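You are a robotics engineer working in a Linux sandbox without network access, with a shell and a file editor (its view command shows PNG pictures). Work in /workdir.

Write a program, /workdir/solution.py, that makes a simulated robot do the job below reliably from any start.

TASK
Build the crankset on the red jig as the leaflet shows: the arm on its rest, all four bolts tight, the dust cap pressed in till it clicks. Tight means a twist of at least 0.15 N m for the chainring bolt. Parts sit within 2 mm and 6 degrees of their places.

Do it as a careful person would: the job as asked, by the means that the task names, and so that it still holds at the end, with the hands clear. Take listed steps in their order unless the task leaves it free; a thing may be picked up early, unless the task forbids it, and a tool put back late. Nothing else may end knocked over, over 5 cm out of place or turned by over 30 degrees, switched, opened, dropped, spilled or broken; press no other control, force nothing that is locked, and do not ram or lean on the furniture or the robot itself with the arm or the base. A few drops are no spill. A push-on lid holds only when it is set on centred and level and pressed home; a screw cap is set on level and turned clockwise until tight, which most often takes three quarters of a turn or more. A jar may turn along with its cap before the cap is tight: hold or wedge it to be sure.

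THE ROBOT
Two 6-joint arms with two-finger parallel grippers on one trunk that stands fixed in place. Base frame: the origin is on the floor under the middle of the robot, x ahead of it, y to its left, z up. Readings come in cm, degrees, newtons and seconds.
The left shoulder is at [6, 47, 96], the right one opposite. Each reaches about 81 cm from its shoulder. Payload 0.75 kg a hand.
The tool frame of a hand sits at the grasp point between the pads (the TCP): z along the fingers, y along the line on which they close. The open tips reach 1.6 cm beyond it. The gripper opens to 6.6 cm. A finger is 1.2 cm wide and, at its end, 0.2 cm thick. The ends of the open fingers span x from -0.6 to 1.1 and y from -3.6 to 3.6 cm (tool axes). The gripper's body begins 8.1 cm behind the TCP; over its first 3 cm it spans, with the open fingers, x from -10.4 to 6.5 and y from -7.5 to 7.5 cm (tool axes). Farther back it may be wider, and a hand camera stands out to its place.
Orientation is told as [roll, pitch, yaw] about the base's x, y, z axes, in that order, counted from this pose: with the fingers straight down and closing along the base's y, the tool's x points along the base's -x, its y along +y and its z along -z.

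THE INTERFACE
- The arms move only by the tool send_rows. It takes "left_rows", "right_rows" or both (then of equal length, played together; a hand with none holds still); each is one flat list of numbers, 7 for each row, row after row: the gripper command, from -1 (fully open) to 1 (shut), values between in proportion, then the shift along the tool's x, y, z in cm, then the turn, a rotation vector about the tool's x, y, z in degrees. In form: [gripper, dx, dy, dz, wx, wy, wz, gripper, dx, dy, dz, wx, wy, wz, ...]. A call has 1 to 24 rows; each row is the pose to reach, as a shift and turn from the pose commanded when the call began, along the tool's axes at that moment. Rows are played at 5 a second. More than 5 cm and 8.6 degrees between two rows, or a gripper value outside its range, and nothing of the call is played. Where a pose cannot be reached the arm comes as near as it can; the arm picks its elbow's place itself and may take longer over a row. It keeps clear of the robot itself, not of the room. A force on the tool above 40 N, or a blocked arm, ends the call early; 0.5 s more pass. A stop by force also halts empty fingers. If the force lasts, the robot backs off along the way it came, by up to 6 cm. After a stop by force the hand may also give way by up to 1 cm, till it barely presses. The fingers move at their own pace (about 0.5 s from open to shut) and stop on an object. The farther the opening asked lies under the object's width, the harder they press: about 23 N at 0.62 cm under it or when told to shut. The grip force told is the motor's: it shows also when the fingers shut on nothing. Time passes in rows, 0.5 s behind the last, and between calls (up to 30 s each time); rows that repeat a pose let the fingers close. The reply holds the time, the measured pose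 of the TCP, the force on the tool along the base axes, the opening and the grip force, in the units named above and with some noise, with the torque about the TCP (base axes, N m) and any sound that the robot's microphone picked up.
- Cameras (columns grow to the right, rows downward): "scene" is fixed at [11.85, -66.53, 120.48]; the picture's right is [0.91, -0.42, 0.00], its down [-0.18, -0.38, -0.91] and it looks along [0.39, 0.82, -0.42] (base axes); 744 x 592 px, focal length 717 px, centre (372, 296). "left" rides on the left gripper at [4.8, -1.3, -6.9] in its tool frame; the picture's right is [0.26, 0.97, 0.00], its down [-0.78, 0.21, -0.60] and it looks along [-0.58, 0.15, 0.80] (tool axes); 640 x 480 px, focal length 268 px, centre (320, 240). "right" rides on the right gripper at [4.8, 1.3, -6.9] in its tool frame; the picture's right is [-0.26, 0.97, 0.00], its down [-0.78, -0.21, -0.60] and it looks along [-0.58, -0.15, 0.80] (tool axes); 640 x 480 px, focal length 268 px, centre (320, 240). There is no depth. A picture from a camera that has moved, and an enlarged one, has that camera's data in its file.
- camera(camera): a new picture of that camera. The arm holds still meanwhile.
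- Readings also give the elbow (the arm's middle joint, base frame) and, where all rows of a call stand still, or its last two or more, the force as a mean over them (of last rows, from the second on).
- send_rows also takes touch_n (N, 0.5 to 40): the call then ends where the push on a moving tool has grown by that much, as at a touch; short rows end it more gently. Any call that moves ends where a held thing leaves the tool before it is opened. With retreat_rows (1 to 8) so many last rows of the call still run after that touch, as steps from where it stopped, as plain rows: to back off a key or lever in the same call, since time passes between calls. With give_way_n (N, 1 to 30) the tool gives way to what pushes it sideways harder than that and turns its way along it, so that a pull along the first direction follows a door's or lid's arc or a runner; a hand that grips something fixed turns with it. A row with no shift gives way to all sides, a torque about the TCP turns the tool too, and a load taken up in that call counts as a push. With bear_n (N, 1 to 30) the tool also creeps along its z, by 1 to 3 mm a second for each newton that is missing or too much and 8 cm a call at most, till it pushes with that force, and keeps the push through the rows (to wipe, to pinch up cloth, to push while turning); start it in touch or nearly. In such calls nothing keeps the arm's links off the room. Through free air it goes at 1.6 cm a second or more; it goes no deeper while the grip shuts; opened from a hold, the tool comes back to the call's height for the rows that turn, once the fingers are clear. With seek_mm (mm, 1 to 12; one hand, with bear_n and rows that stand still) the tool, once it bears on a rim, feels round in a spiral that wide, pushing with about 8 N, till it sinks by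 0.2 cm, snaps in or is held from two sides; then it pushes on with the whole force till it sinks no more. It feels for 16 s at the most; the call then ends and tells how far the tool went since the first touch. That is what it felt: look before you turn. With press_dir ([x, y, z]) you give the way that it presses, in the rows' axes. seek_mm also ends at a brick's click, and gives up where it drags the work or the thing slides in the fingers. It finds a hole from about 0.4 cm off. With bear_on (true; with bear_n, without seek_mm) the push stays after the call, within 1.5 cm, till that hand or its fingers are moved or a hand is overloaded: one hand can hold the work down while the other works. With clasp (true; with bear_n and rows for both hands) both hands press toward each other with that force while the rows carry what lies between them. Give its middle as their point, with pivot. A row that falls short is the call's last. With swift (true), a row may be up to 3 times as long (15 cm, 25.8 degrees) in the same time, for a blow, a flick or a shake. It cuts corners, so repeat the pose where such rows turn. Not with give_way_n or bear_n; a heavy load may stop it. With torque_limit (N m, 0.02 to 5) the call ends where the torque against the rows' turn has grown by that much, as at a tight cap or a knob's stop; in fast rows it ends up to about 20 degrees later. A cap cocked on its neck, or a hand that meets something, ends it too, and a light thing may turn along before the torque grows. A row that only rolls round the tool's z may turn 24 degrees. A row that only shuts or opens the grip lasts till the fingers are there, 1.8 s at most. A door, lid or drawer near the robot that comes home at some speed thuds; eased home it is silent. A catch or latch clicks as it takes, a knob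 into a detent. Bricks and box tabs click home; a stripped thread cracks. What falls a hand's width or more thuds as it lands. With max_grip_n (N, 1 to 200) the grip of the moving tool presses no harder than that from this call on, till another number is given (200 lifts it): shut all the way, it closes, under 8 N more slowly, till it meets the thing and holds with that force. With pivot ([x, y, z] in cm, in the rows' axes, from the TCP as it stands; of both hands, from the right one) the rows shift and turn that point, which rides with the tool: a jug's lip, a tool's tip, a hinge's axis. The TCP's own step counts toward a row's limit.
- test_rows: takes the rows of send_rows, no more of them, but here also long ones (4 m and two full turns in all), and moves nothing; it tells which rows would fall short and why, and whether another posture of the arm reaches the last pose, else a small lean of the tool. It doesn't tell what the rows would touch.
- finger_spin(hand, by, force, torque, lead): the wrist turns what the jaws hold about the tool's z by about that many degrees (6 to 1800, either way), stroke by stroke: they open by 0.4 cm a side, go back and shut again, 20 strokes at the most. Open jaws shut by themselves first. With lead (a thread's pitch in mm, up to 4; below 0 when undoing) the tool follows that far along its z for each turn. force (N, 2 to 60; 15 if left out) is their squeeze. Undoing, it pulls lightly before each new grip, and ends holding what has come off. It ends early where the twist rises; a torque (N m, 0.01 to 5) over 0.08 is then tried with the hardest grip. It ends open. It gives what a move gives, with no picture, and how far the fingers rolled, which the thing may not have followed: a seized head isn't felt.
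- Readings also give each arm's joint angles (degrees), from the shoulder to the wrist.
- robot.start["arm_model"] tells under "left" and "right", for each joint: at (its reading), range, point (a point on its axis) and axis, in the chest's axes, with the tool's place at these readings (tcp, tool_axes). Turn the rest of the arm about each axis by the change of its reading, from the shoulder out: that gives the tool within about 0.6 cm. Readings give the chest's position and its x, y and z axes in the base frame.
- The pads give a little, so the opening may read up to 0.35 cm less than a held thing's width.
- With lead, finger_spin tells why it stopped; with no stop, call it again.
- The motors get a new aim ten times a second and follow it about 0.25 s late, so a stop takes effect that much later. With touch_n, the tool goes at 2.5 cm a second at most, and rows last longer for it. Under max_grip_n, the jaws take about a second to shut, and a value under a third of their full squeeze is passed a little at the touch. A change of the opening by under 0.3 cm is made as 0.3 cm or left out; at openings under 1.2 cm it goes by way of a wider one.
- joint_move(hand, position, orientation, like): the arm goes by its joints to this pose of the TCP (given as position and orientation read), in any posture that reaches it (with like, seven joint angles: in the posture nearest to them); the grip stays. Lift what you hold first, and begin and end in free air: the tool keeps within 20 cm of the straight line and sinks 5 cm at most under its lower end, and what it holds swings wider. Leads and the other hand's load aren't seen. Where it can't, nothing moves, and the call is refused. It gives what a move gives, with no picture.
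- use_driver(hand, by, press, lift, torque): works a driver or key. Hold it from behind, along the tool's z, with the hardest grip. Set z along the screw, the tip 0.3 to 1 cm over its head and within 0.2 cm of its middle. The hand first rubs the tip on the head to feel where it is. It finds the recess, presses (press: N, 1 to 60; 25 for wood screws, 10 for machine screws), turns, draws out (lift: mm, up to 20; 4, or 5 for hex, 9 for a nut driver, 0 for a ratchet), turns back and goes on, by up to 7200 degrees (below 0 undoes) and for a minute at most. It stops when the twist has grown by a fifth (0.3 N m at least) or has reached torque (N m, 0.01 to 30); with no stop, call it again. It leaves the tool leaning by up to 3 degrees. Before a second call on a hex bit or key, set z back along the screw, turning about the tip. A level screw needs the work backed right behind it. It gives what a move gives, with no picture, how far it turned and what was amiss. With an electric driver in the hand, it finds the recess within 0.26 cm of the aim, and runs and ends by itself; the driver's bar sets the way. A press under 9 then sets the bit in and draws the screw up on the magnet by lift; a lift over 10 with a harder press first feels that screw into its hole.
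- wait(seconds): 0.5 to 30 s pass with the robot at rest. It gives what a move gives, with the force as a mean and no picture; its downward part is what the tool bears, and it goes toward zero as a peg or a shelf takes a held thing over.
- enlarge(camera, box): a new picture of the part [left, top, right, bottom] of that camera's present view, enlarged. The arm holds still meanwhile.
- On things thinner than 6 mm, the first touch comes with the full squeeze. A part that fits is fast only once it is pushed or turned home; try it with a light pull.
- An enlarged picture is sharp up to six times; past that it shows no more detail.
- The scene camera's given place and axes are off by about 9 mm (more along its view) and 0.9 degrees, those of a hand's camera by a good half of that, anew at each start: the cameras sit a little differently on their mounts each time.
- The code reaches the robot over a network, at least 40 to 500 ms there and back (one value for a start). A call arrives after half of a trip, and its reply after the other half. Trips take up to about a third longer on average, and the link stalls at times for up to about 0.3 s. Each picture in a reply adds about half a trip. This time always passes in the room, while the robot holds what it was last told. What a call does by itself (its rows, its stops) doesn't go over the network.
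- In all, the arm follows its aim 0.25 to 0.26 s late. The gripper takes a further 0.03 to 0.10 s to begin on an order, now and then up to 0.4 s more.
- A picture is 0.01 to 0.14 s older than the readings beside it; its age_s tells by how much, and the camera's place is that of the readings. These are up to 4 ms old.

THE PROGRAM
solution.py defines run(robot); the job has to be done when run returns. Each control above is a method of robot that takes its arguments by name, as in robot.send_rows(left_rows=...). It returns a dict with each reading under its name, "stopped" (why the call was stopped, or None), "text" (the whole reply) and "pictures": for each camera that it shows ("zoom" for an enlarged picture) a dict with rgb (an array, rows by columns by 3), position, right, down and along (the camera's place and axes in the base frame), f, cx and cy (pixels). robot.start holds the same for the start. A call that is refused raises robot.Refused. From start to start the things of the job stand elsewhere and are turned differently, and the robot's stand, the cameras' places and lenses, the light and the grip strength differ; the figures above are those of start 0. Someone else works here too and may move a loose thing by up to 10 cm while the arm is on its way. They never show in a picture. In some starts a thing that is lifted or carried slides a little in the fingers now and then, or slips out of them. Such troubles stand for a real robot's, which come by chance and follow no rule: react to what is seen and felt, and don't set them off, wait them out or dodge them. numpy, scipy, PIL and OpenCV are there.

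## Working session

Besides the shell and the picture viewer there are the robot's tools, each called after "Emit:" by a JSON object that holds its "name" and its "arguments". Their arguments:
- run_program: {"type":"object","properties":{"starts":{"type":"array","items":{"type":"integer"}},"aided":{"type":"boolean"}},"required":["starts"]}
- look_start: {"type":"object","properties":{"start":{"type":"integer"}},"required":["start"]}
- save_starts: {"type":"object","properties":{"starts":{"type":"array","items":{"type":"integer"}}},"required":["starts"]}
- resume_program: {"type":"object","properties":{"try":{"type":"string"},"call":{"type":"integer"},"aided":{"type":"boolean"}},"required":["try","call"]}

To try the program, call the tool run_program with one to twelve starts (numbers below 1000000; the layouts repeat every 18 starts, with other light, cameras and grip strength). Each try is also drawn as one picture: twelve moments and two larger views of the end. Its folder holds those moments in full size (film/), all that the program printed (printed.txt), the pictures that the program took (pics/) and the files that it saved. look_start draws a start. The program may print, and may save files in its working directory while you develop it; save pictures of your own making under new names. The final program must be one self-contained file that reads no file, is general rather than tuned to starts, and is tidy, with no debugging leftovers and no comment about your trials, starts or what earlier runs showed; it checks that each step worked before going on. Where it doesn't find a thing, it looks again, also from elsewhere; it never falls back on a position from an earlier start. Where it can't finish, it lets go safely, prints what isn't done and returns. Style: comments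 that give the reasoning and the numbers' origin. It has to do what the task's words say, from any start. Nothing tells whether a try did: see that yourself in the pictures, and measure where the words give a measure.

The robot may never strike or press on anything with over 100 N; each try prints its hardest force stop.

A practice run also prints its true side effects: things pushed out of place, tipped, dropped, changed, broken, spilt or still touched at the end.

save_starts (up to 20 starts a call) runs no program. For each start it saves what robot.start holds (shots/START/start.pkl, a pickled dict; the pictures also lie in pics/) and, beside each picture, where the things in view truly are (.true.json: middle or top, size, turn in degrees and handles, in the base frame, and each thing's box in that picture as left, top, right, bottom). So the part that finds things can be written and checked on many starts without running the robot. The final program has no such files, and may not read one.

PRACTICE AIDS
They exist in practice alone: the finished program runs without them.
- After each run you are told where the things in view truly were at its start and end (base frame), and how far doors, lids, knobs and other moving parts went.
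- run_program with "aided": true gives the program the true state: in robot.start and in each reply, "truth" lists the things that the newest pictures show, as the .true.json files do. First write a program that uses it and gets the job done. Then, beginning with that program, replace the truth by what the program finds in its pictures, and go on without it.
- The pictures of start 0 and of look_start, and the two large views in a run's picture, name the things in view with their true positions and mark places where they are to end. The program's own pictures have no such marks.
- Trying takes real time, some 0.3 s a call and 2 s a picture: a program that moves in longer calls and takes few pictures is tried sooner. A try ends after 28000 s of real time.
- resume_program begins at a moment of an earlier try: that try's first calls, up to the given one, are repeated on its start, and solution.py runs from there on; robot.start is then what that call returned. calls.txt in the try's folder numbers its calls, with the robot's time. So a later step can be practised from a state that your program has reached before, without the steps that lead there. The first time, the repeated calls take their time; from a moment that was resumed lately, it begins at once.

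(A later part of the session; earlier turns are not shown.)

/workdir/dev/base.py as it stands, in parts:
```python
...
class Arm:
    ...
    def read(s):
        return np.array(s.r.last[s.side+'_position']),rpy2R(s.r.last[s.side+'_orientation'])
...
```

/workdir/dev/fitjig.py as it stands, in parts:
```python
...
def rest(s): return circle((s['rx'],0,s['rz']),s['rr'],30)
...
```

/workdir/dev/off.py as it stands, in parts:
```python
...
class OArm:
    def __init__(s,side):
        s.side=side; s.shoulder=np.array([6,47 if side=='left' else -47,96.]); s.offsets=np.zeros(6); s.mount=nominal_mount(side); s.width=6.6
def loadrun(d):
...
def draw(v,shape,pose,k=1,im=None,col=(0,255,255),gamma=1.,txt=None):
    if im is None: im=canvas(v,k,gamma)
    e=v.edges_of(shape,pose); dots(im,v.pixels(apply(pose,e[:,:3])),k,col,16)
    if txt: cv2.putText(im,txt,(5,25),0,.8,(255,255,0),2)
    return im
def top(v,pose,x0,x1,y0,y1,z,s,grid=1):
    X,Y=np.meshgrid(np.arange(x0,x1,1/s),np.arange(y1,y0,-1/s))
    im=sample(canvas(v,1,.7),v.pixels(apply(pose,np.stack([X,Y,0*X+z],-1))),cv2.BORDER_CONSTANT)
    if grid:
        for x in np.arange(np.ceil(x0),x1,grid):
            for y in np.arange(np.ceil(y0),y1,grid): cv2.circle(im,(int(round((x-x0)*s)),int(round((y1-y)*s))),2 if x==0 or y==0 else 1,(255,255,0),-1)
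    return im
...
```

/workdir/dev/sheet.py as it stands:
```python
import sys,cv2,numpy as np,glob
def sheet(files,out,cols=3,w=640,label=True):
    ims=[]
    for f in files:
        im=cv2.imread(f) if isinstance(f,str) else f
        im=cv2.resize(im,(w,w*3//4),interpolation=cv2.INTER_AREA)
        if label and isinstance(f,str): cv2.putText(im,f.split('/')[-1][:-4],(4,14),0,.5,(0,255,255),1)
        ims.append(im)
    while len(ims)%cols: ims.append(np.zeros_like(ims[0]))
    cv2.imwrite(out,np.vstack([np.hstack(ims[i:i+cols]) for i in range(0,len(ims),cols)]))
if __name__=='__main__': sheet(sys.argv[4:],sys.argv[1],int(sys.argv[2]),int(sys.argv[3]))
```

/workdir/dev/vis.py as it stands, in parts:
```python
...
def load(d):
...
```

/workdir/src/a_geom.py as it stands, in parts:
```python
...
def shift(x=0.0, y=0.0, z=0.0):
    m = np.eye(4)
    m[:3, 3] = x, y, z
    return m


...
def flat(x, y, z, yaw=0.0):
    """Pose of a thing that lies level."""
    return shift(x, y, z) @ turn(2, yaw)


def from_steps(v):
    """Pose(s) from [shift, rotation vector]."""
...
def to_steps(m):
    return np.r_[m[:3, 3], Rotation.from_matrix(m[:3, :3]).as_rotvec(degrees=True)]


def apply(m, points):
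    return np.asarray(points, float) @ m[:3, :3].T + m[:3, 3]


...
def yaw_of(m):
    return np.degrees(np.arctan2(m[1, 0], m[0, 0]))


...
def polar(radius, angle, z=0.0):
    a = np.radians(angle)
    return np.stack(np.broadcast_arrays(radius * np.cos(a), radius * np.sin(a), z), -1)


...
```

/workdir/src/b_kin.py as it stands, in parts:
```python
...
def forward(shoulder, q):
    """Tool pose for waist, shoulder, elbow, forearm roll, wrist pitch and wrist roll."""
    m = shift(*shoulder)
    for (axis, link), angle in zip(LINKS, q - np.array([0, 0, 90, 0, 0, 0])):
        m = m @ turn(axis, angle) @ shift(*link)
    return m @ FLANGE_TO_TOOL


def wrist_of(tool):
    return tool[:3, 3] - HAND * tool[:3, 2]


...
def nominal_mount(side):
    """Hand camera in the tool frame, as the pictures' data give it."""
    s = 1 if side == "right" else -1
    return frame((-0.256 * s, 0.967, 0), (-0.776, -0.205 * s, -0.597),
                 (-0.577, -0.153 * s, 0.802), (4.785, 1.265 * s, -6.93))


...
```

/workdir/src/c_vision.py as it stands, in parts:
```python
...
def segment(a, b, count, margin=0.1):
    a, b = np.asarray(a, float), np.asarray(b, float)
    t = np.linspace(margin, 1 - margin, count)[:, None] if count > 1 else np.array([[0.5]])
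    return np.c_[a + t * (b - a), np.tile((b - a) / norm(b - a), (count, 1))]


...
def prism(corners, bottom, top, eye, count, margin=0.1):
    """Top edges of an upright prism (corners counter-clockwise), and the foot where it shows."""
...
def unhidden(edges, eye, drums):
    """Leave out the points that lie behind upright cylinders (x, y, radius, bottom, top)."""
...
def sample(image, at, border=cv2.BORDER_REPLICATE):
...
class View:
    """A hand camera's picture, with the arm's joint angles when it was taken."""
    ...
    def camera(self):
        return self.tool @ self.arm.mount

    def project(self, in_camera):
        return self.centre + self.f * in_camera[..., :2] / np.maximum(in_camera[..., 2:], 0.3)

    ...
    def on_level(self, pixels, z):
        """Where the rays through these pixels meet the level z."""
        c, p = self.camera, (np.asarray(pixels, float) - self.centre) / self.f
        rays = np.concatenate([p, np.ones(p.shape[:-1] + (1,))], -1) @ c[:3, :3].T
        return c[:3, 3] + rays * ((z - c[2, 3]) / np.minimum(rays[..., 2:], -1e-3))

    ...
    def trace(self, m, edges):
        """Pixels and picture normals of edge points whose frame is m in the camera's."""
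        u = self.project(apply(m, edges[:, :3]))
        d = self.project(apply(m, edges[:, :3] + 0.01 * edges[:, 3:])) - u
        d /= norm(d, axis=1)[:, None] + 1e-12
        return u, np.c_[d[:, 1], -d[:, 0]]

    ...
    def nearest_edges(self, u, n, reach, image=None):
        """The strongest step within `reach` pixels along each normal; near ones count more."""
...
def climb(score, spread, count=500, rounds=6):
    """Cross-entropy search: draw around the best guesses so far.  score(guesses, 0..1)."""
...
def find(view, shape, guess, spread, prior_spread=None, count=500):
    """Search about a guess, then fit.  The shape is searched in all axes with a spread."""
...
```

View /tmp/a.png

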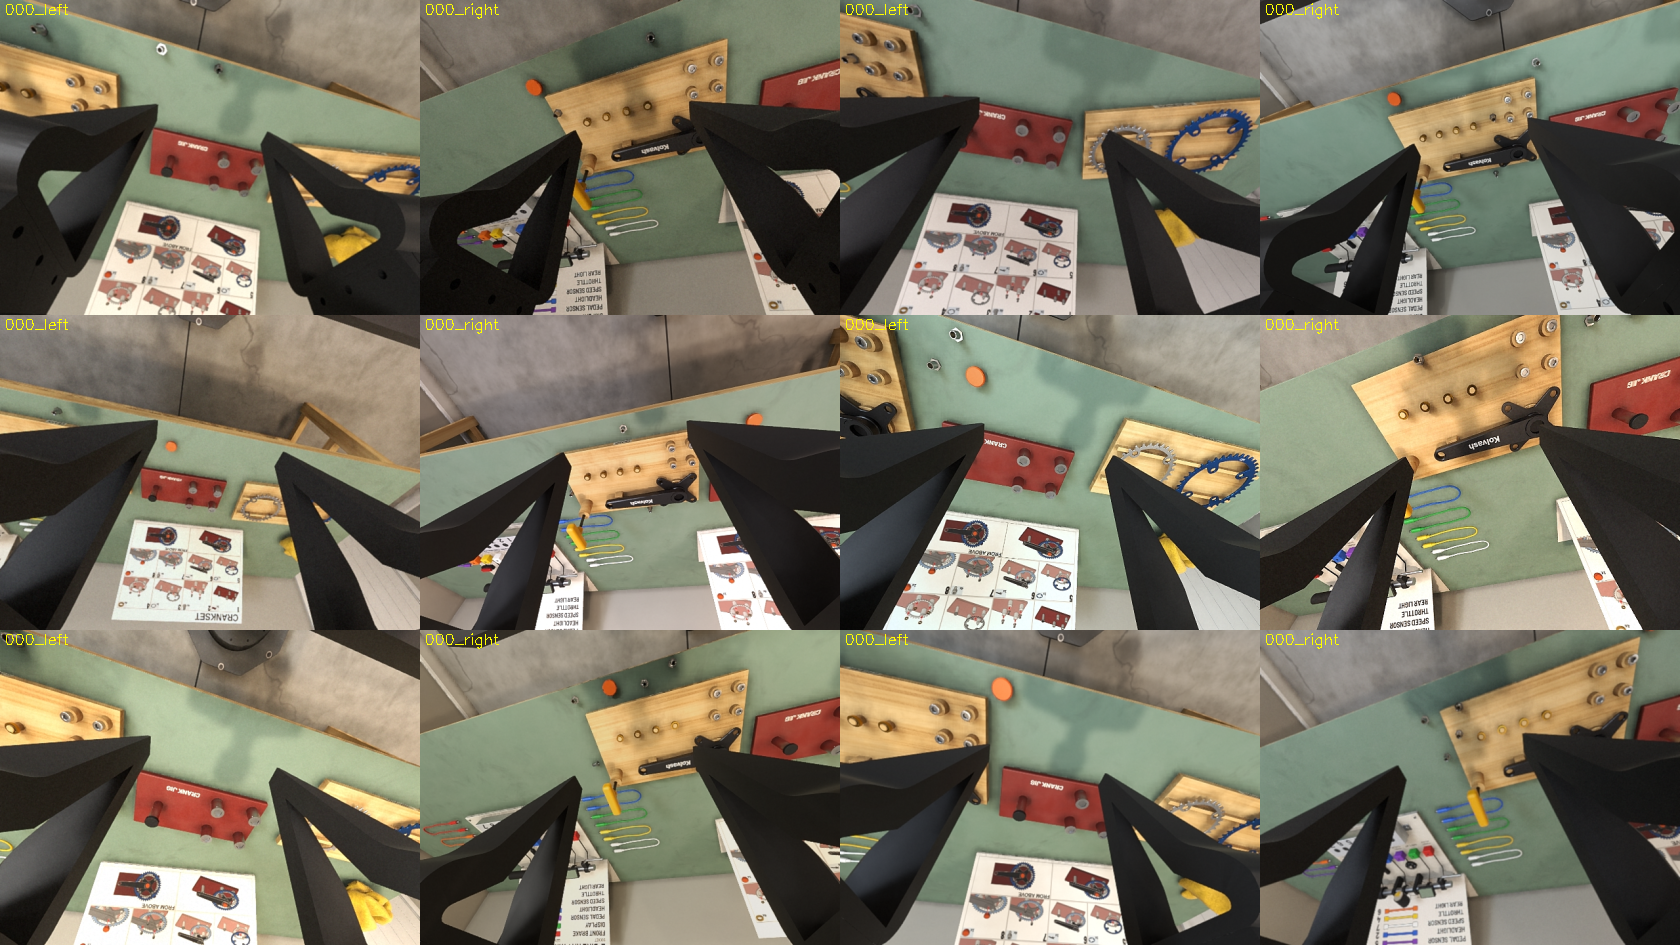

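```bash
cd /workdir; cat > src/d_shapes.py <<'EOF'
# ---------------------------------------------------------------------------------------------
# The things of the job, with their measured sizes.  A shape gives the edges seen from `eye`.
# ---------------------------------------------------------------------------------------------

TABLE = 74.0
HOLE_ANGLES = (45.0, 135.0, 225.0, 315.0)
HOLES = polar(5.2, np.array(HOLE_ANGLES))  # a 104 mm bolt circle

# Jig: origin on the table amid the four posts, x toward the rest.
PLATE = np.array([(-6.2, -6.2), (19.0, -6.2), (19.0, 6.2), (-6.2, 6.2)])
PLATE_TOP, POST_TOP, POST_RADIUS = 1.2, 4.2, 1.2
POCKET_FLATS = 1.44
REST_X, REST_TOP = 14.5, 6.3
JIG_DRUMS = ([(x, y, POST_RADIUS, PLATE_TOP, POST_TOP) for x, y, _ in HOLES]
             + [(REST_X, 0, POST_RADIUS, PLATE_TOP, REST_TOP)])

# Crank board: origin on the table under its middle, x along the crank's arm, y away from us.
BOARD = np.array([(-16.0, -10.0), (16.0, -10.0), (16.0, 10.0), (-16.0, 10.0)])
BOARD_TOP = 1.7


def hexagon(flats, first_corner=0.0):
    return polar(flats / np.sqrt(3), first_corner + 60 * np.arange(6))


def finger_edges(width):
    """The three sharp outlines of each finger: its end, its back and its outer front."""
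    edges = []
    for s in (1, -1):
        def point(x, out, z):
            return x, s * (width / 2 + out), z
        for a, b, count in ((point(0.78, 0, 1.6), point(-0.15, 0, 1.6), 8),
                            (point(-0.15, 0, 1.6), point(-2.3, 0.594, -4.5), 20),
                            (point(1.68, 1.97, -2.5), point(0.816, 0.244, 1.6), 20)):
            edges.append(segment(*((b, a) if s > 0 else (a, b)), count, 0.8 / count))
    return np.vstack(edges)


def jig_shape(eye):
    edges = [prism(PLATE, 0, PLATE_TOP, eye, 22, 0.04), arc((REST_X, 0, REST_TOP), POST_RADIUS, 20)]
    for hole in HOLES:
        edges.append(arc(hole + POST_TOP * UP, POST_RADIUS, 30))
    return unhidden(np.vstack(edges), eye, JIG_DRUMS)


def board_shape(eye):
    return prism(BOARD, 0, BOARD_TOP, eye, 36, 0.03)


EOF
cat > src/e_calib.py <<'EOF'
# ---------------------------------------------------------------------------------------------
# Calibration.  The hand lies some degrees from where it is read, and its camera sits loosely.
# The fingers' outlines give the camera's seat; a few views of a fixed slab give the joints' zeros.
# ---------------------------------------------------------------------------------------------

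OFFSET_SPREAD = np.array([0.15, 0.15, 0.15, 3.0, 3.0, 3.0])
MOUNT_SPREAD = np.array([0.45, 0.45, 0.45, 0.35, 0.35, 0.35])


def tints(view):
    """Red against green and green against blue, free of brightness."""
    r, g, b = cv2.split(view.image)
    total = r + g + b + 0.15
    return (r - g) / total, (g - b) / total


def redness(view):
    warm, yellow = tints(view)
    return np.clip(np.minimum(warm - 0.055, 0.45 * warm - yellow) * 40, -1, 1)


def woodness(view):
    warm, yellow = tints(view)
    return np.clip(np.minimum.reduce([warm - 0.005, yellow - 0.04, yellow - 0.6 * warm]) * 60, -1, 1)


def finger_cover(view):
    """1 where a finger (with a margin) hides the room."""
    cover = np.zeros(view.rgb.shape[:2], np.uint8)
    for s in (1, -1):
        corners = [(x, s * (view.width / 2 + out), z) for z, xs, outs in
                   ((1.7, (-0.25, 0.9), (-0.08, 0.35)), (-4.5, (-2.5, 2.3), (0.45, 3.4)))
                   for x in xs for out in outs]
        u = view.project(apply(inv(view.arm.mount), corners)).clip(-20000, 20000)
        cv2.fillConvexPoly(cover, cv2.convexHull(u.astype(np.int32)), 1)
    return cover


def seat_camera(view):
    """Set the camera's place on the hand from the black fingers' outlines; give their edge points."""
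    light = view.image.max(2)
    dark = np.clip((np.percentile(light, 15) * 1.55 - light) * 15, -1, 1).astype(np.float32)
    maps = [cv2.GaussianBlur(dark, (0, 0), blur) for blur in (10, 5, 2)]
    edges, nominal = finger_edges(view.width), inv(nominal_mount(view.arm.side))
    _, n = view.trace(nominal, edges)

    def score(steps, stage):
        m, k = nominal @ from_steps(steps), int(3 * stage)
        u = view.project(edges[:, :3] @ m[:, :3, :3].transpose(0, 2, 1) + m[:, None, :3, 3])
        gap = n * (10, 6, 3)[k]
        return (sample(maps[k], u - gap) - sample(maps[k], u + gap)).mean(1)

    steps = climb(score, (0.45, 0.45, 0.45, 0.2, 0.2, 0.2), 600, 7)
    for reach in (6, 4, 2, 2):
        u, n = view.trace(nominal @ from_steps(steps), edges)
        found, ok = view.nearest_edges(u, n, reach, light)

        def misses(s):
            u = view.project(apply(nominal @ from_steps(s), edges[ok, :3]))
            return np.r_[((u - found[ok]) * n[ok]).sum(1) / max(0.4, reach / 5), s / MOUNT_SPREAD]

        steps = least_squares(misses, steps, loss="cauchy").x
    view.arm.mount = inv(nominal @ from_steps(steps))
    return view, edges[ok, :3], found[ok], n[ok]


def slab_guess(view, colour, corners, top):
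    """Rough pose of a slab from the largest patch of its colour; its long side runs along y."""
    patch = ((colour(view) > 0) & (finger_cover(view) == 0)).astype(np.uint8)
    patch = cv2.morphologyEx(patch, cv2.MORPH_OPEN, np.ones((7, 7), np.uint8))
    count, labels, stats, _ = cv2.connectedComponentsWithStats(patch)
    best = None
    for i in np.flatnonzero(stats[1:, cv2.CC_STAT_AREA] > 500) + 1:
        points = view.on_level(np.argwhere(labels == i)[::5, ::-1], TABLE + top)
        points = points[norm(points - view.camera[:3, 3], axis=1) < 60]
        if len(points) > 100 and (best is None or len(points) > len(best)):
            best = points
    if best is None:
        return None
    middle = np.percentile(best, (2, 98), 0).mean(0)
    return flat(middle[0], middle[1], TABLE, -90) @ shift(-corners[:, 0].mean())


def find_slab(view, colour, shape, corners, top, guess, spread, sway):
    """Match a slab's colour along its rim, then fit its edges.  The camera may sway by `sway`."""
    inside = (colour(view) * (1 - finger_cover(view))).astype(np.float32)
    maps = [cv2.GaussianBlur(inside, (0, 0), blur) for blur in (7, 3, 1.5)]
    rim = prism(corners, top, top, corners.mean(0), 14, 0.03)
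    outward = np.cross(rim[:, 3:], UP)
    wrist = shift(*wrist_of(view.tool))
    spreads = np.array([spread, spread, 0.1 + 0.1 * sway, 1.5 * spread, sway, sway, sway])

    def poses(s):
        zero = np.zeros((len(s), 3))
        return (wrist @ from_steps(np.c_[zero, s[:, 4:]]) @ inv(wrist) @ guess
                @ from_steps(np.c_[s[:, :3], zero[:, :2], s[:, 3]]))

    def score(s, stage):
        k, m = int(3 * stage), inv(view.camera) @ poses(s)
        gap = outward * (1.2, 0.7, 0.4)[k]
        points = np.vstack([rim[:, :3] - gap, rim[:, :3] + gap, rim[:, :3] + gap - top * UP])
        u = view.project(points @ m[:, :3, :3].transpose(0, 2, 1) + m[:, None, :3, 3])
        v = sample(maps[k], u, cv2.BORDER_CONSTANT).reshape(len(s), 3, -1)
        return (v[:, 0] - np.minimum(v[:, 1], v[:, 2])).mean(1) - 0.004 * ((s / spreads) ** 2).sum(1)

    pose = poses(climb(score, spreads, 700, 9)[None])[0]
    loose = np.array([0.3, 0.3, 0.3, 0.8, 0.8, 0.8]) * min(1, 0.3 + sway)
    return find(view, shape, pose, loose, 4 * loose, 700)


def calibrate(arm, fingers, fits, pose):
    """Joint zeros, camera seat and the slab's level pose that explain all the edge points."""
    nominal = nominal_mount(arm.side)
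    start = np.r_[arm.offsets, to_steps(inv(nominal) @ arm.mount), pose[:3, 3], yaw_of(pose)]

    def misses(x, sigma):
        mount, slab = nominal @ from_steps(x[6:12]), flat(*x[12:])
        view, points, found, n = fingers
        out = [((view.project(apply(inv(mount), points)) - found) * n).sum(1) / 0.5]
        for view, points, found, n in (f.sights[0] for f in fits):
            m = inv(forward(arm.shoulder, view.q + x[:6]) @ mount) @ slab
            out.append(((view.project(apply(m, points)) - found) * n).sum(1) / sigma)
        # The robust loss must not discount the priors, so each is given in many small shares.
        priors = np.r_[x[:6] / OFFSET_SPREAD, x[6:12] / MOUNT_SPREAD, (x[14] - TABLE) / 0.3]
        return np.concatenate(out + [np.tile(priors / 3, 40)])

    for sigma in (20, 3, 0.7):
        start = least_squares(misses, start, loss="cauchy", args=(sigma,), max_nfev=25).x
    arm.offsets, arm.mount = start[:6], nominal @ from_steps(start[6:12])
    left = misses(start, 1.0)[len(fingers[1]):]
    parts = np.split(left, np.cumsum([len(f.sights[0][1]) for f in fits]))[:-1]
    return flat(*start[12:]), [float(np.median(np.abs(p))) for p in parts]


EOF
cat > /tmp/t.py <<'EOF'
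exec(open('dev/off.py').read())
ims=[];t0=time.time()
for s in range(36):
    st=pickle.load(open(f'shots/{s}/start.pkl','rb')); o=[]
    for side,col,shape,co,tp in(('left',redness,jig_shape,PLATE,PLATE_TOP),('right',woodness,board_shape,BOARD,BOARD_TOP)):
        a=OArm(side); v=View(a,st['pictures'][side]); fg=seat_camera(v)
        g=slab_guess(v,col,co,tp)
        if g is None: o.append(None); continue
        f=find_slab(v,col,shape,co,tp,g,4,2.5); P,m=calibrate(a,fg,[f],g)
        o+=[len(fg[1]),g[:2,3].round(0),np.r_[P[:2,3],yaw_of(P)].round(1),round(f.share,2)]
        if s%6==2:
            im=draw(v,shape,P); c,_=cv2.findContours(finger_cover(v),0,1); cv2.drawContours(im,c,-1,(255,0,255)); ims.append(im)
    print(s,*o)
print(time.time()-t0); sheet(ims,'/tmp/a.png',4,420)
EOF
python3 /tmp/t.py
```

```text
0 96 [57. 27.] [ 58.2  28.1 -86.8] 0.82 92 [ 55. -13.] [ 49.8 -12.6 -87.9] 0.76
1 96 [53. 22.] [ 53.8  21.2 -90.1] 0.71 88 [ 48. -19.] [ 48.3 -19.6 -88.5] 0.64
2 96 [58. 28.] [ 57.7  27.8 -86. ] 0.76 93 [ 50. -17.] [ 53.9 -12.3 -94.3] 0.72
3 91 [52. 25.] [ 53.8  22.5 -87.4] 0.82 90 [ 48. -17.] [ 47.3 -16.1 -89.4] 0.69
4 96 [53. 13.] [ 53.   12.  -87.8] 0.74 87 [ 49. -25.] [ 45.2 -26.3 -86. ] 0.62
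5 93 [47. 24.] [ 46.5  28.5 -85.3] 0.75 95 [ 48. -18.] [ 42.8 -13.8 -85.6] 0.85
6 90 [47.  7.] [ 49.6   6.1 -93.4] 0.73 91 [ 44. -33.] [ 42.3 -31.5 -93. ] 0.82
7 87 [51. 20.] [ 47.5  15.9 -88.1] 0.88 93 [ 42. -25.] [ 43.8 -21.  -87.4] 0.75
8 96 [60. 13.] [ 64.3  13.7 -87.7] 0.75 96 [ 57. -27.] [ 56.9 -27.5 -92.6] 0.68
9 86 [47. 12.] [ 49.6  11.7 -90.2] 0.71 86 [ 43. -29.] [ 42.7 -26.6 -91.1] 0.91
10 90 [52.  9.] [ 53.4   6.4 -90.8] 0.78 89 [ 46. -35.] [ 45.1 -33.1 -87.1] 0.97
11 88 [47. 17.] [ 48.6  16.8 -89.2] 0.79 91 [ 42. -20.] [ 42.5 -22.4 -89.8] 0.93
12 96 [49.  6.] [ 48.2   5.  -92.9] 0.72 85 [ 43. -31.] [ 42.4 -32.2 -90.9] 0.72
13 89 [46. 17.] [ 49.6  17.2 -89.5] 0.81 95 [ 43. -24.] [ 43.5 -21.3 -87.2] 0.89
14 96 [56. 18.] [ 58.8  20.8 -92.2] 0.79 94 [ 52. -15.] [ 41.3 -17.1 -88.1] 0.59
15 94 [57. 25.] [ 59.2  21.8 -89.2] 0.83 95 [ 49. -14.] [ 53.3 -17.1 -89.1] 0.68
16 94 [46. 12.] [ 49.1  13.2 -87.6] 0.79 96 [ 45. -30.] [ 43.1 -26.5 -93.1] 0.9
17 94 [59. 21.] [ 57.6  21.4 -89.1] 0.8 92 [ 54. -21.] [ 54.2 -20.2 -93.1] 0.7
18 92 [57. 27.] [ 57.6  27.9 -86.6] 0.74 90 [ 54. -13.] [ 50.1 -12.  -87.9] 0.76
19 95 [53. 22.] [ 53.7  21.3 -89.8] 0.77 74 [ 48. -20.] [ 48.1 -19.9 -88.3] 0.92
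20 95 [58. 28.] [ 57.8  28.  -85.7] 0.76 92 [ 50. -14.] [ 54.2 -12.  -94.2] 0.73
21 93 [52. 22.] [ 53.5  22.6 -87.5] 0.74 95 [ 49. -17.] [ 47.1 -16.2 -89.4] 0.74
22 95 [53. 11.] [ 53.   11.9 -87.7] 0.82 86 [ 48. -25.] [ 45.1 -26.2 -86. ] 0.65
23 90 [46. 23.] [ 46.1  28.3 -85.4] 0.83 84 [ 47. -17.] [ 42.9 -13.7 -85.5] 0.92
24 88 [47.  7.] [ 49.5   5.9 -93.3] 0.75 86 [ 43. -31.] [ 41.6 -32.  -92.9] 0.72
25 93 [49. 18.] [ 47.7  15.7 -88.3] 0.83 91 [ 39. -25.] [ 43.7 -20.9 -87.6] 1.0
26 96 [60. 13.] [ 64.3  13.5 -87.8] 0.72 90 [ 57. -27.] [ 57.1 -27.5 -92.5] 0.72
27 89 [47. 12.] [ 49.6  11.8 -90.3] 0.82 89 [ 42. -29.] [ 42.7 -26.7 -91.1] 0.92
28 94 [52.  9.] [ 53.5   6.4 -90.7] 0.73 90 [ 46. -35.] [ 45.  -33.  -86.9] 0.95
29 94 [47. 17.] [ 48.8  16.9 -89. ] 0.84 94 [ 41. -20.] [ 42.5 -22.3 -90. ] 0.82
30 90 [49.  8.] [ 48.1   5.2 -92.9] 0.71 90 [ 44. -31.] [ 42.3 -32.2 -91.1] 0.72
31 83 [45. 17.] [ 49.6  17.2 -89.5] 0.82 85 [ 41. -23.] [ 43.5 -21.4 -87.2] 0.75
32 96 [57. 19.] [ 58.7  20.9 -92.1] 0.74 95 [ 50. -17.] [ 52.8 -17.4 -89.2] 0.73
33 93 [57. 29.] [ 59.2  21.7 -89.4] 0.73 93 [ 50. -17.] [ 53.4 -17.  -89.1] 0.71
34 90 [46. 11.] [ 49.1  13.4 -87.7] 0.81 90 [ 42. -28.] [ 42.4 -26.3 -93.5] 0.92
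35 96 [59. 21.] [ 57.3  21.2 -89.1] 0.76 92 [ 53. -20.] [ 53.7 -21.3 -92.8] 0.57
17.46249294281006
```

View /tmp/a.png

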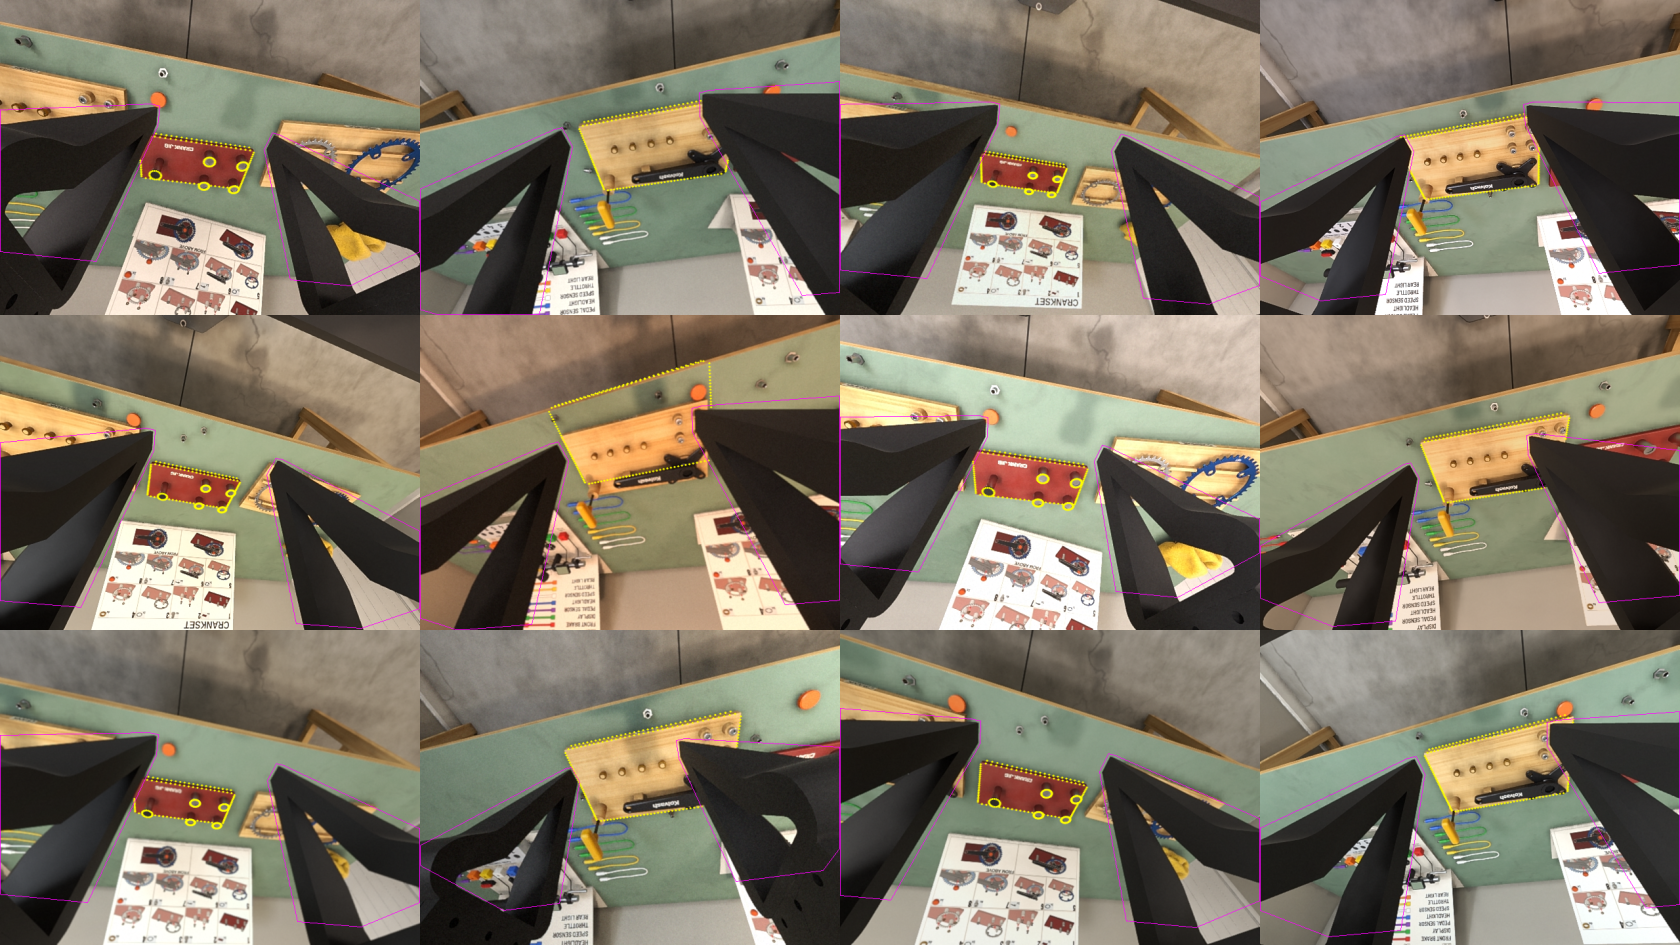

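```bash
cd /workdir; python3 - <<'EOF'
s=open('src/e_calib.py').read()
s=s.replace('''    r, g, b = cv2.split(view.image)
''','''    r, g, b = cv2.split(view.image * view.arm.gains)
''')
s=s.replace('''def redness(view):''','''def balance_colours(view):
    """Take the camera's colour cast out: the greenest sixth of a view from above is the table."""
    pixels = view.image[(finger_cover(view) == 0) & (view.image.max(2) > 0.35)][::7]
    green = pixels[:, 1] ** 2 / (pixels[:, 0] ** 1.6 * pixels[:, 2] ** 0.4 + 1e-3)
    table = np.median(pixels[green > np.percentile(green, 84)], 0)
    view.arm.gains = (TABLE_GREEN * table[1] / table).astype(np.float32)


def redness(view):''')
s=s.replace('''

def tints(view):''','''TABLE_GREEN = np.array([0.915, 1.0, 0.905])  # of the square-rooted picture, in white light


def tints(view):''')
open('src/e_calib.py','w').write(s)
s=open('dev/off.py').read()
s=s.replace("s.width=6.6","s.width=6.6; s.gains=np.ones(3,'f4')")
open('dev/off.py','w').write(s)
EOF
cat > /tmp/t.py <<'EOF'
exec(open('dev/off.py').read())
ims=[];t0=time.time();G=[];out={}
for s in range(36):
    st=pickle.load(open(f'shots/{s}/start.pkl','rb')); o=[]
    for side,col,shape,co,tp in(('left',redness,jig_shape,PLATE,PLATE_TOP),('right',woodness,board_shape,BOARD,BOARD_TOP)):
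        a=OArm(side); v=View(a,st['pictures'][side]); fg=seat_camera(v); balance_colours(v); G.append(a.gains)
        g=slab_guess(v,col,co,tp)
        f=find_slab(v,col,shape,co,tp,g,4,2.5); P,m=calibrate(a,fg,[f],g)
        o+=[*P[:2,3],yaw_of(P),f.share]
        if s%6==2: ims.append(cv2.cvtColor((col(v)*127+128).astype('u1'),8))
    out[s]=np.array(o)
print(np.median(G,0),np.min(G,0),np.max(G,0))
for s in range(18): print(s,out[s].round(1),(out[s+18]-out[s]).round(1))
sheet(ims,'/tmp/a.png',6,280)
EOF
python3 /tmp/t.py
```

```text
[0.97 1.   0.99] [0.9  1.   0.96] [1.02 1.   1.07]
0 [ 58.2  28.1 -86.8   0.8  49.9 -12.5 -87.9   0.8] [-0.6 -0.2  0.1 -0.1  0.2  0.4  0.   0. ]
1 [ 53.8  21.2 -90.1   0.7  48.3 -19.6 -88.5   0.6] [-0.1  0.1  0.2  0.1 -0.2 -0.4  0.2  0.3]
2 [ 57.7  27.8 -86.    0.8  53.8 -12.3 -94.3   0.7] [ 0.1  0.1  0.3 -0.   0.3  0.4  0.2 -0. ]
3 [ 53.8  22.5 -87.4   0.8  47.3 -16.1 -89.4   0.7] [-0.3  0.1 -0.1 -0.1 -0.1 -0.2  0.1  0. ]
4 [ 53.   12.  -87.7   0.7  45.2 -26.3 -86.    0.6] [ 0.  -0.1  0.1  0.1 -0.1  0.1 -0.   0. ]
5 [ 46.5  28.5 -85.3   0.7  42.8 -13.8 -85.6   0.9] [-0.4 -0.2 -0.1  0.1  0.1  0.1  0.1  0.1]
6 [ 49.6   6.1 -93.3   0.7  42.3 -31.5 -93.    0.8] [-0.1 -0.2  0.1  0.  -0.6 -0.5  0.1 -0.1]
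7 [ 47.5  15.9 -88.1   0.9  43.8 -20.9 -87.4   0.8] [ 0.2 -0.2 -0.2 -0.  -0.1  0.  -0.3  0.2]
8 [ 64.3  13.7 -87.7   0.8  56.9 -27.5 -92.6   0.7] [ 0.  -0.2 -0.1 -0.   0.2 -0.   0.2  0. ]
9 [ 49.6  11.7 -90.2   0.7  42.7 -26.6 -91.1   0.9] [-0.   0.  -0.1  0.1 -0.1 -0.1 -0.   0. ]
10 [ 53.4   6.4 -90.8   0.8  45.1 -33.  -87.1   1. ] [ 0.   0.1  0.1 -0.  -0.1  0.1  0.2 -0. ]
11 [ 48.6  16.8 -89.2   0.8  42.5 -22.4 -89.8   0.9] [ 0.2  0.   0.2  0.  -0.1  0.1 -0.2 -0.1]
12 [ 48.2   5.  -92.9   0.7  42.3 -32.2 -90.9   0.7] [-0.1  0.3 -0.  -0.  -0.   0.1 -0.2 -0. ]
13 [ 49.6  17.1 -89.4   0.8  43.5 -21.3 -87.2   0.9] [-0.   0.  -0.   0.   0.  -0.1 -0.  -0.1]
14 [ 58.8  20.8 -92.2   0.8  52.8 -17.5 -89.3   0.7] [-0.1  0.   0.1 -0.  -0.1 -0.1  0.1  0. ]
15 [ 59.2  21.8 -89.2   0.8  53.3 -17.  -89.1   0.7] [-0.  -0.1 -0.2 -0.1  0.1  0.1 -0.   0. ]
16 [ 49.2  13.3 -87.7   0.8  43.2 -26.5 -93.1   0.9] [-0.1  0.1 -0.   0.  -0.8  0.2 -0.4  0. ]
17 [ 57.5  21.4 -89.1   0.8  54.2 -20.1 -93.1   0.7] [-0.2 -0.2 -0.1 -0.  -0.5 -1.   0.2 -0.1]
```

View /tmp/a.png

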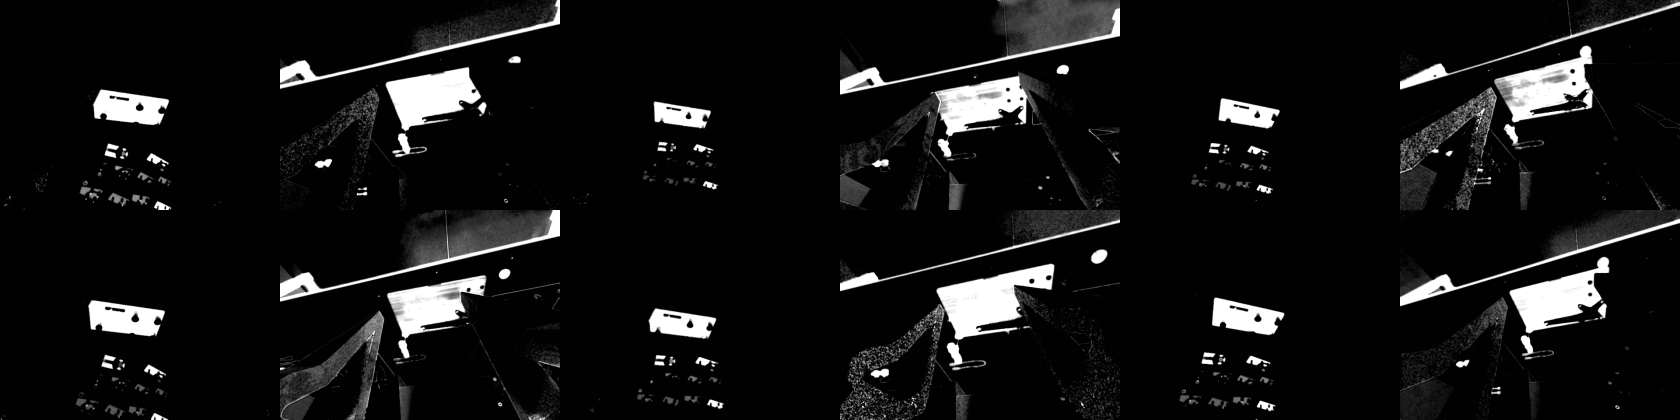

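```bash
cd /workdir; sed -i 's/TABLE_GREEN = np.array(\[0.915, 1.0, 0.905\])/TABLE_GREEN = np.array([0.93, 1.0, 0.915])/' src/e_calib.py; cat > dev/cal4.py <<'EOF'
exec(open('dev/off.py').read())
out={}
for k in (0,5,7,13):
    arms,V=loadrun(f'runs/004_start{k}')
    for side,col,shape,co,tp,n in(('left',redness,jig_shape,PLATE,PLATE_TOP,20),('right',woodness,board_shape,BOARD,BOARD_TOP,8)):
        a=arms[side]; W=[v for v in V if v.arm is a and not v.zoom][:n]
        fg=seat_camera(W[0]); balance_colours(W[0]); P=slab_guess(W[0],col,co,tp); F=[find_slab(W[0],col,shape,co,tp,P,4,2.5)]; P,m=calibrate(a,fg,F,P)
        for i,v in enumerate(W[1:]):
            F.append(find_slab(v,col,shape,co,tp,P,.6,.5) if i<2 else find(v,shape,P,[.2,.2,.2,.3,.3,.3],[1,1,1,2,2,2]))
            if i<4 or v is W[-1]:
                P,m=calibrate(a,fg,F,P)
                if i in(1,3) or v is W[-1]: print(k,side,i,a.offsets,to_steps(inv(nominal_mount(side))@a.mount),np.r_[P[:3,3],yaw_of(P)])
        print('  ',np.array(m),np.array([f.share for f in F]).min().round(2))
        out[k,side]=(a.offsets,a.mount,a.gains,P)
pickle.dump(out,open('dev/cal4.pkl','wb'))
EOF
time python3 dev/cal4.py
cat >> dev/off.py <<'EOF'
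def survey(k):
    arms,V=loadrun(f'/workdir/runs/004_start{k}'); C=pickle.load(open('/workdir/dev/cal4.pkl','rb')); P={}
    for s,a in arms.items(): a.offsets,a.mount,a.gains,P[s]=C[k,s]
    return arms,V,P['left'],P['right']
def truth(v,name): return [t for t in v.truth if t['name']==name]
EOF
```

```text
0 left 1 [ 0.   -0.1  -0.06  0.73 -0.09  2.94] [-0.31 -0.04 -0.9  -0.25 -0.08 -0.26] [ 58.19  26.65  74.01 -89.74]
0 left 3 [-0.   -0.16  0.37  0.59 -0.35  3.15] [-0.33 -0.05 -0.92 -0.4   0.01 -0.27] [ 58.09  26.62  73.88 -89.85]
0 left 18 [-0.   -0.22  0.42  0.64 -0.46  2.93] [-0.32 -0.04 -0.92 -0.34 -0.06 -0.31] [ 58.1   26.61  73.93 -89.72]
   [0.34 0.4  0.46 0.49 0.4  0.35 0.41 0.45 0.37 0.43 0.35 0.39 0.38 0.35 0.41 0.42 0.44 0.71 0.45 0.27] 0.73
0 right 1 [ 0.   -0.   -0.24  2.51  4.14 -0.67] [-0.38 -0.13  0.12 -0.27  0.37 -0.76] [ 49.82 -12.92  74.21 -86.92]
0 right 3 [ 0.    0.01 -0.33  2.68  4.02 -0.5 ] [-0.37 -0.13  0.12 -0.29  0.34 -0.76] [ 49.84 -12.74  74.24 -87.11]
0 right 6 [-0.    0.06 -0.27  2.75  3.79 -0.24] [-0.37 -0.13  0.13 -0.23  0.35 -0.76] [ 49.85 -12.65  74.13 -87.35]
   [0.32 0.4  0.3  0.27 0.25 0.64 0.38 0.25] 0.67
5 left 1 [-0.    0.03 -0.04  3.27  3.66  3.52] [ 0.28 -0.01 -0.91  0.01  0.45  0.36] [ 47.23  27.49  74.02 -88.85]
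5 left 3 [-0.   -0.02  0.03  3.56  3.64  3.06] [ 0.33  0.03 -0.94  0.24  0.21  0.39] [ 47.22  27.62  74.1  -88.62]
5 left 18 [-0.   -0.1  -0.03  3.51  3.85  3.17] [ 0.34  0.01 -0.92  0.07  0.13  0.37] [ 47.23  27.59  74.16 -88.77]
   [0.42 0.25 0.3  0.46 0.51 0.36 0.38 0.46 0.38 0.39 0.34 0.32 0.36 0.46 0.43 0.35 0.39 0.5  0.3  0.28] 0.67
5 right 1 [-0.   -0.02 -0.02  3.52  0.53  3.02] [-0.5  -0.34 -0.15 -0.34  0.4   0.35] [ 43.18 -14.28  73.88 -88.54]
5 right 3 [0.   0.01 0.01 3.39 0.73 3.19] [-0.54 -0.34 -0.15 -0.36  0.63  0.37] [ 43.11 -14.41  73.83 -88.57]
5 right 6 [0.   0.07 0.03 3.34 0.61 2.96] [-0.54 -0.33 -0.15 -0.33  0.66  0.37] [ 43.18 -14.38  73.78 -88.32]
   [0.31 0.16 0.29 0.36 0.2  0.54 0.41 0.45] 0.65
7 left 1 [ 0.   -0.03 -0.04 -4.45  0.13  3.45] [ 0.44 -0.19  0.7   0.25 -0.36  0.11] [ 47.23  15.01  74.   -91.6 ]
7 left 3 [ 0.   -0.03  0.07 -4.4  -0.1   3.22] [ 0.45 -0.17  0.69  0.36 -0.38  0.12] [ 47.26  15.01  73.95 -91.37]
7 left 18 [ 0.   -0.08  0.19 -4.29 -0.17  3.18] [ 0.46 -0.16  0.7   0.51 -0.46  0.11] [ 47.23  15.05  73.93 -91.45]
   [0.24 0.16 0.21 0.27 0.22 0.39 0.19 0.29 0.33 0.24 0.34 0.25 0.24 0.17 0.26 0.31 0.29 0.27 0.24 0.19] 0.79
7 right 1 [ 0.    0.05  0.09  1.13 -4.71  2.6 ] [ 0.2  -0.5  -0.31 -0.35 -0.22 -0.14] [ 43.85 -21.23  73.89 -90.1 ]
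7 right 3 [ 0.    0.1   0.15  1.33 -4.75  1.96] [ 0.22 -0.53 -0.3  -0.56 -0.36 -0.12] [ 43.89 -21.14  73.82 -89.61]
7 right 6 [ 0.    0.13  0.19  1.31 -4.73  2.02] [ 0.22 -0.52 -0.3  -0.54 -0.35 -0.13] [ 43.84 -21.21  73.78 -89.63]
   [0.16 0.23 0.35 0.29 0.39 0.99 0.25 0.45] 0.6
13 left 1 [ 0.    0.03 -0.04  2.8  -2.27 -0.6 ] [-0.32 -0.38  0.31 -0.3  -0.31 -0.55] [ 49.24  17.23  73.89 -89.  ]
13 left 3 [-0.   -0.04 -0.06  2.76 -2.12 -0.28] [-0.33 -0.39  0.31 -0.36 -0.22 -0.55] [ 49.21  17.26  73.97 -89.25]
13 left 18 [-0.   -0.04 -0.08  2.84 -2.1  -0.39] [-0.31 -0.37  0.3  -0.26 -0.33 -0.56] [ 49.21  17.26  73.99 -89.22]
   [0.36 0.3  0.29 0.41 0.33 0.37 0.47 0.39 0.52 0.34 0.4  0.42 0.27 0.33 0.31 0.35 0.36 0.45 0.35 0.35] 0.7
13 right 1 [ 0.    0.04  0.04 -0.89 -3.29  0.95] [ 0.36  0.45  0.3   0.03 -0.65  0.02] [ 44.05 -21.25  73.96 -88.14]
13 right 3 [ 0.    0.03 -0.01 -0.98 -3.51  0.91] [ 0.36  0.49  0.29  0.32 -0.69 -0.04] [ 44.12 -21.21  74.01 -88.11]
13 right 6 [-0.    0.08  0.03 -1.   -3.51  1.02] [ 0.37  0.49  0.29  0.35 -0.72 -0.05] [ 44.08 -21.29  73.97 -88.21]
   [0.16 0.17 0.51 0.34 0.3  0.97 1.09 0.53] 0.7
real	0m16.964s
user	0m26.447s
sys	0m0.590s
```

```bash
cd /workdir; cat > /tmp/t.py <<'EOF'
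exec(open('dev/off.py').read())
arms,V,J,B=survey(0)
R=[v for v in V if v.arm.side=='right']
for n in('crank','chainring spacer','chainring bolt'):
    for k in (0,5,7,13):
        a,W,J2,B2=survey(k); print(n,k,[apply(inv(B2),t['centre']).round(1).tolist() for t in truth(W[0],n)],truth(W[0],n)[0]['size'],round(truth(W[0],n)[0]['yaw']-yaw_of(B2),1))
a,W,J7,B7=survey(7); R7=[v for v in W if v.arm.side=='right']
ims=[top(R[1],B,-17,17,-11,11,5.2,24),top(R7[2],B7,-17,17,-11,11,5.2,24),top(R7[4],B7,-17,17,-11,11,3.0,24),top(R7[7],B7,-17,17,-11,11,3.0,24)]
cv2.imwrite('/tmp/a.png',np.vstack([np.hstack(ims[:2]),np.hstack(ims[2:])]))
EOF
python3 /tmp/t.py
```

```text
crank 0 [[-2.8, 6.3, 3.7]] [23.0, 9.4, 2.7] -0.7
crank 5 [[-2.7, 5.5, 4.0]] [23.0, 9.4, 2.7] -0.7
crank 7 [[-3.4, 3.3, 4.0]] [23.0, 9.4, 2.7] -0.4
crank 13 [[-4.2, 3.3, 3.8]] [23.0, 9.4, 2.7] 0.2
chainring spacer 0 [[-1.1, -2.0, 2.8], [2.9, -2.0, 2.8], [6.9, -2.1, 2.8], [10.9, -2.2, 2.8]] [1.6, 1.5, 0.4] -0.7
chainring spacer 5 [[-1.2, -2.6, 3.1], [2.8, -2.8, 3.1], [6.8, -2.9, 3.1], [10.8, -2.9, 3.1]] [1.6, 1.5, 0.4] -0.7
chainring spacer 7 [[-1.7, -4.9, 3.1], [2.3, -5.0, 3.1], [6.3, -5.0, 3.1], [10.3, -5.0, 3.1]] [1.6, 1.5, 0.4] -0.4
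chainring spacer 13 [[-2.4, -4.9, 2.9], [1.6, -4.9, 2.9], [5.6, -4.9, 2.9], [9.6, -4.9, 2.9]] [1.6, 1.5, 0.4] 0.2
chainring bolt 0 [[-13.1, -6.0, 2.8], [-9.1, -6.0, 2.8], [-13.1, -1.8, 2.8], [-9.1, -1.8, 2.8]] [1.3, 1.3, 1.9] -0.7
chainring bolt 5 [[-13.3, -6.7, 3.1], [-9.3, -6.7, 3.1], [-13.2, -2.5, 3.1], [-9.2, -2.5, 3.1]] [1.3, 1.3, 1.9] -0.7
chainring bolt 7 [[-13.8, -9.1, 3.1], [-9.8, -9.1, 3.1], [-13.7, -4.9, 3.1], [-9.7, -4.9, 3.1]] [1.3, 1.3, 1.9] -0.4
chainring bolt 13 [[-14.4, -9.1, 2.9], [-10.4, -9.2, 2.9], [-14.4, -4.9, 2.9], [-10.4, -5.0, 2.9]] [1.3, 1.3, 1.9] 0.2
```

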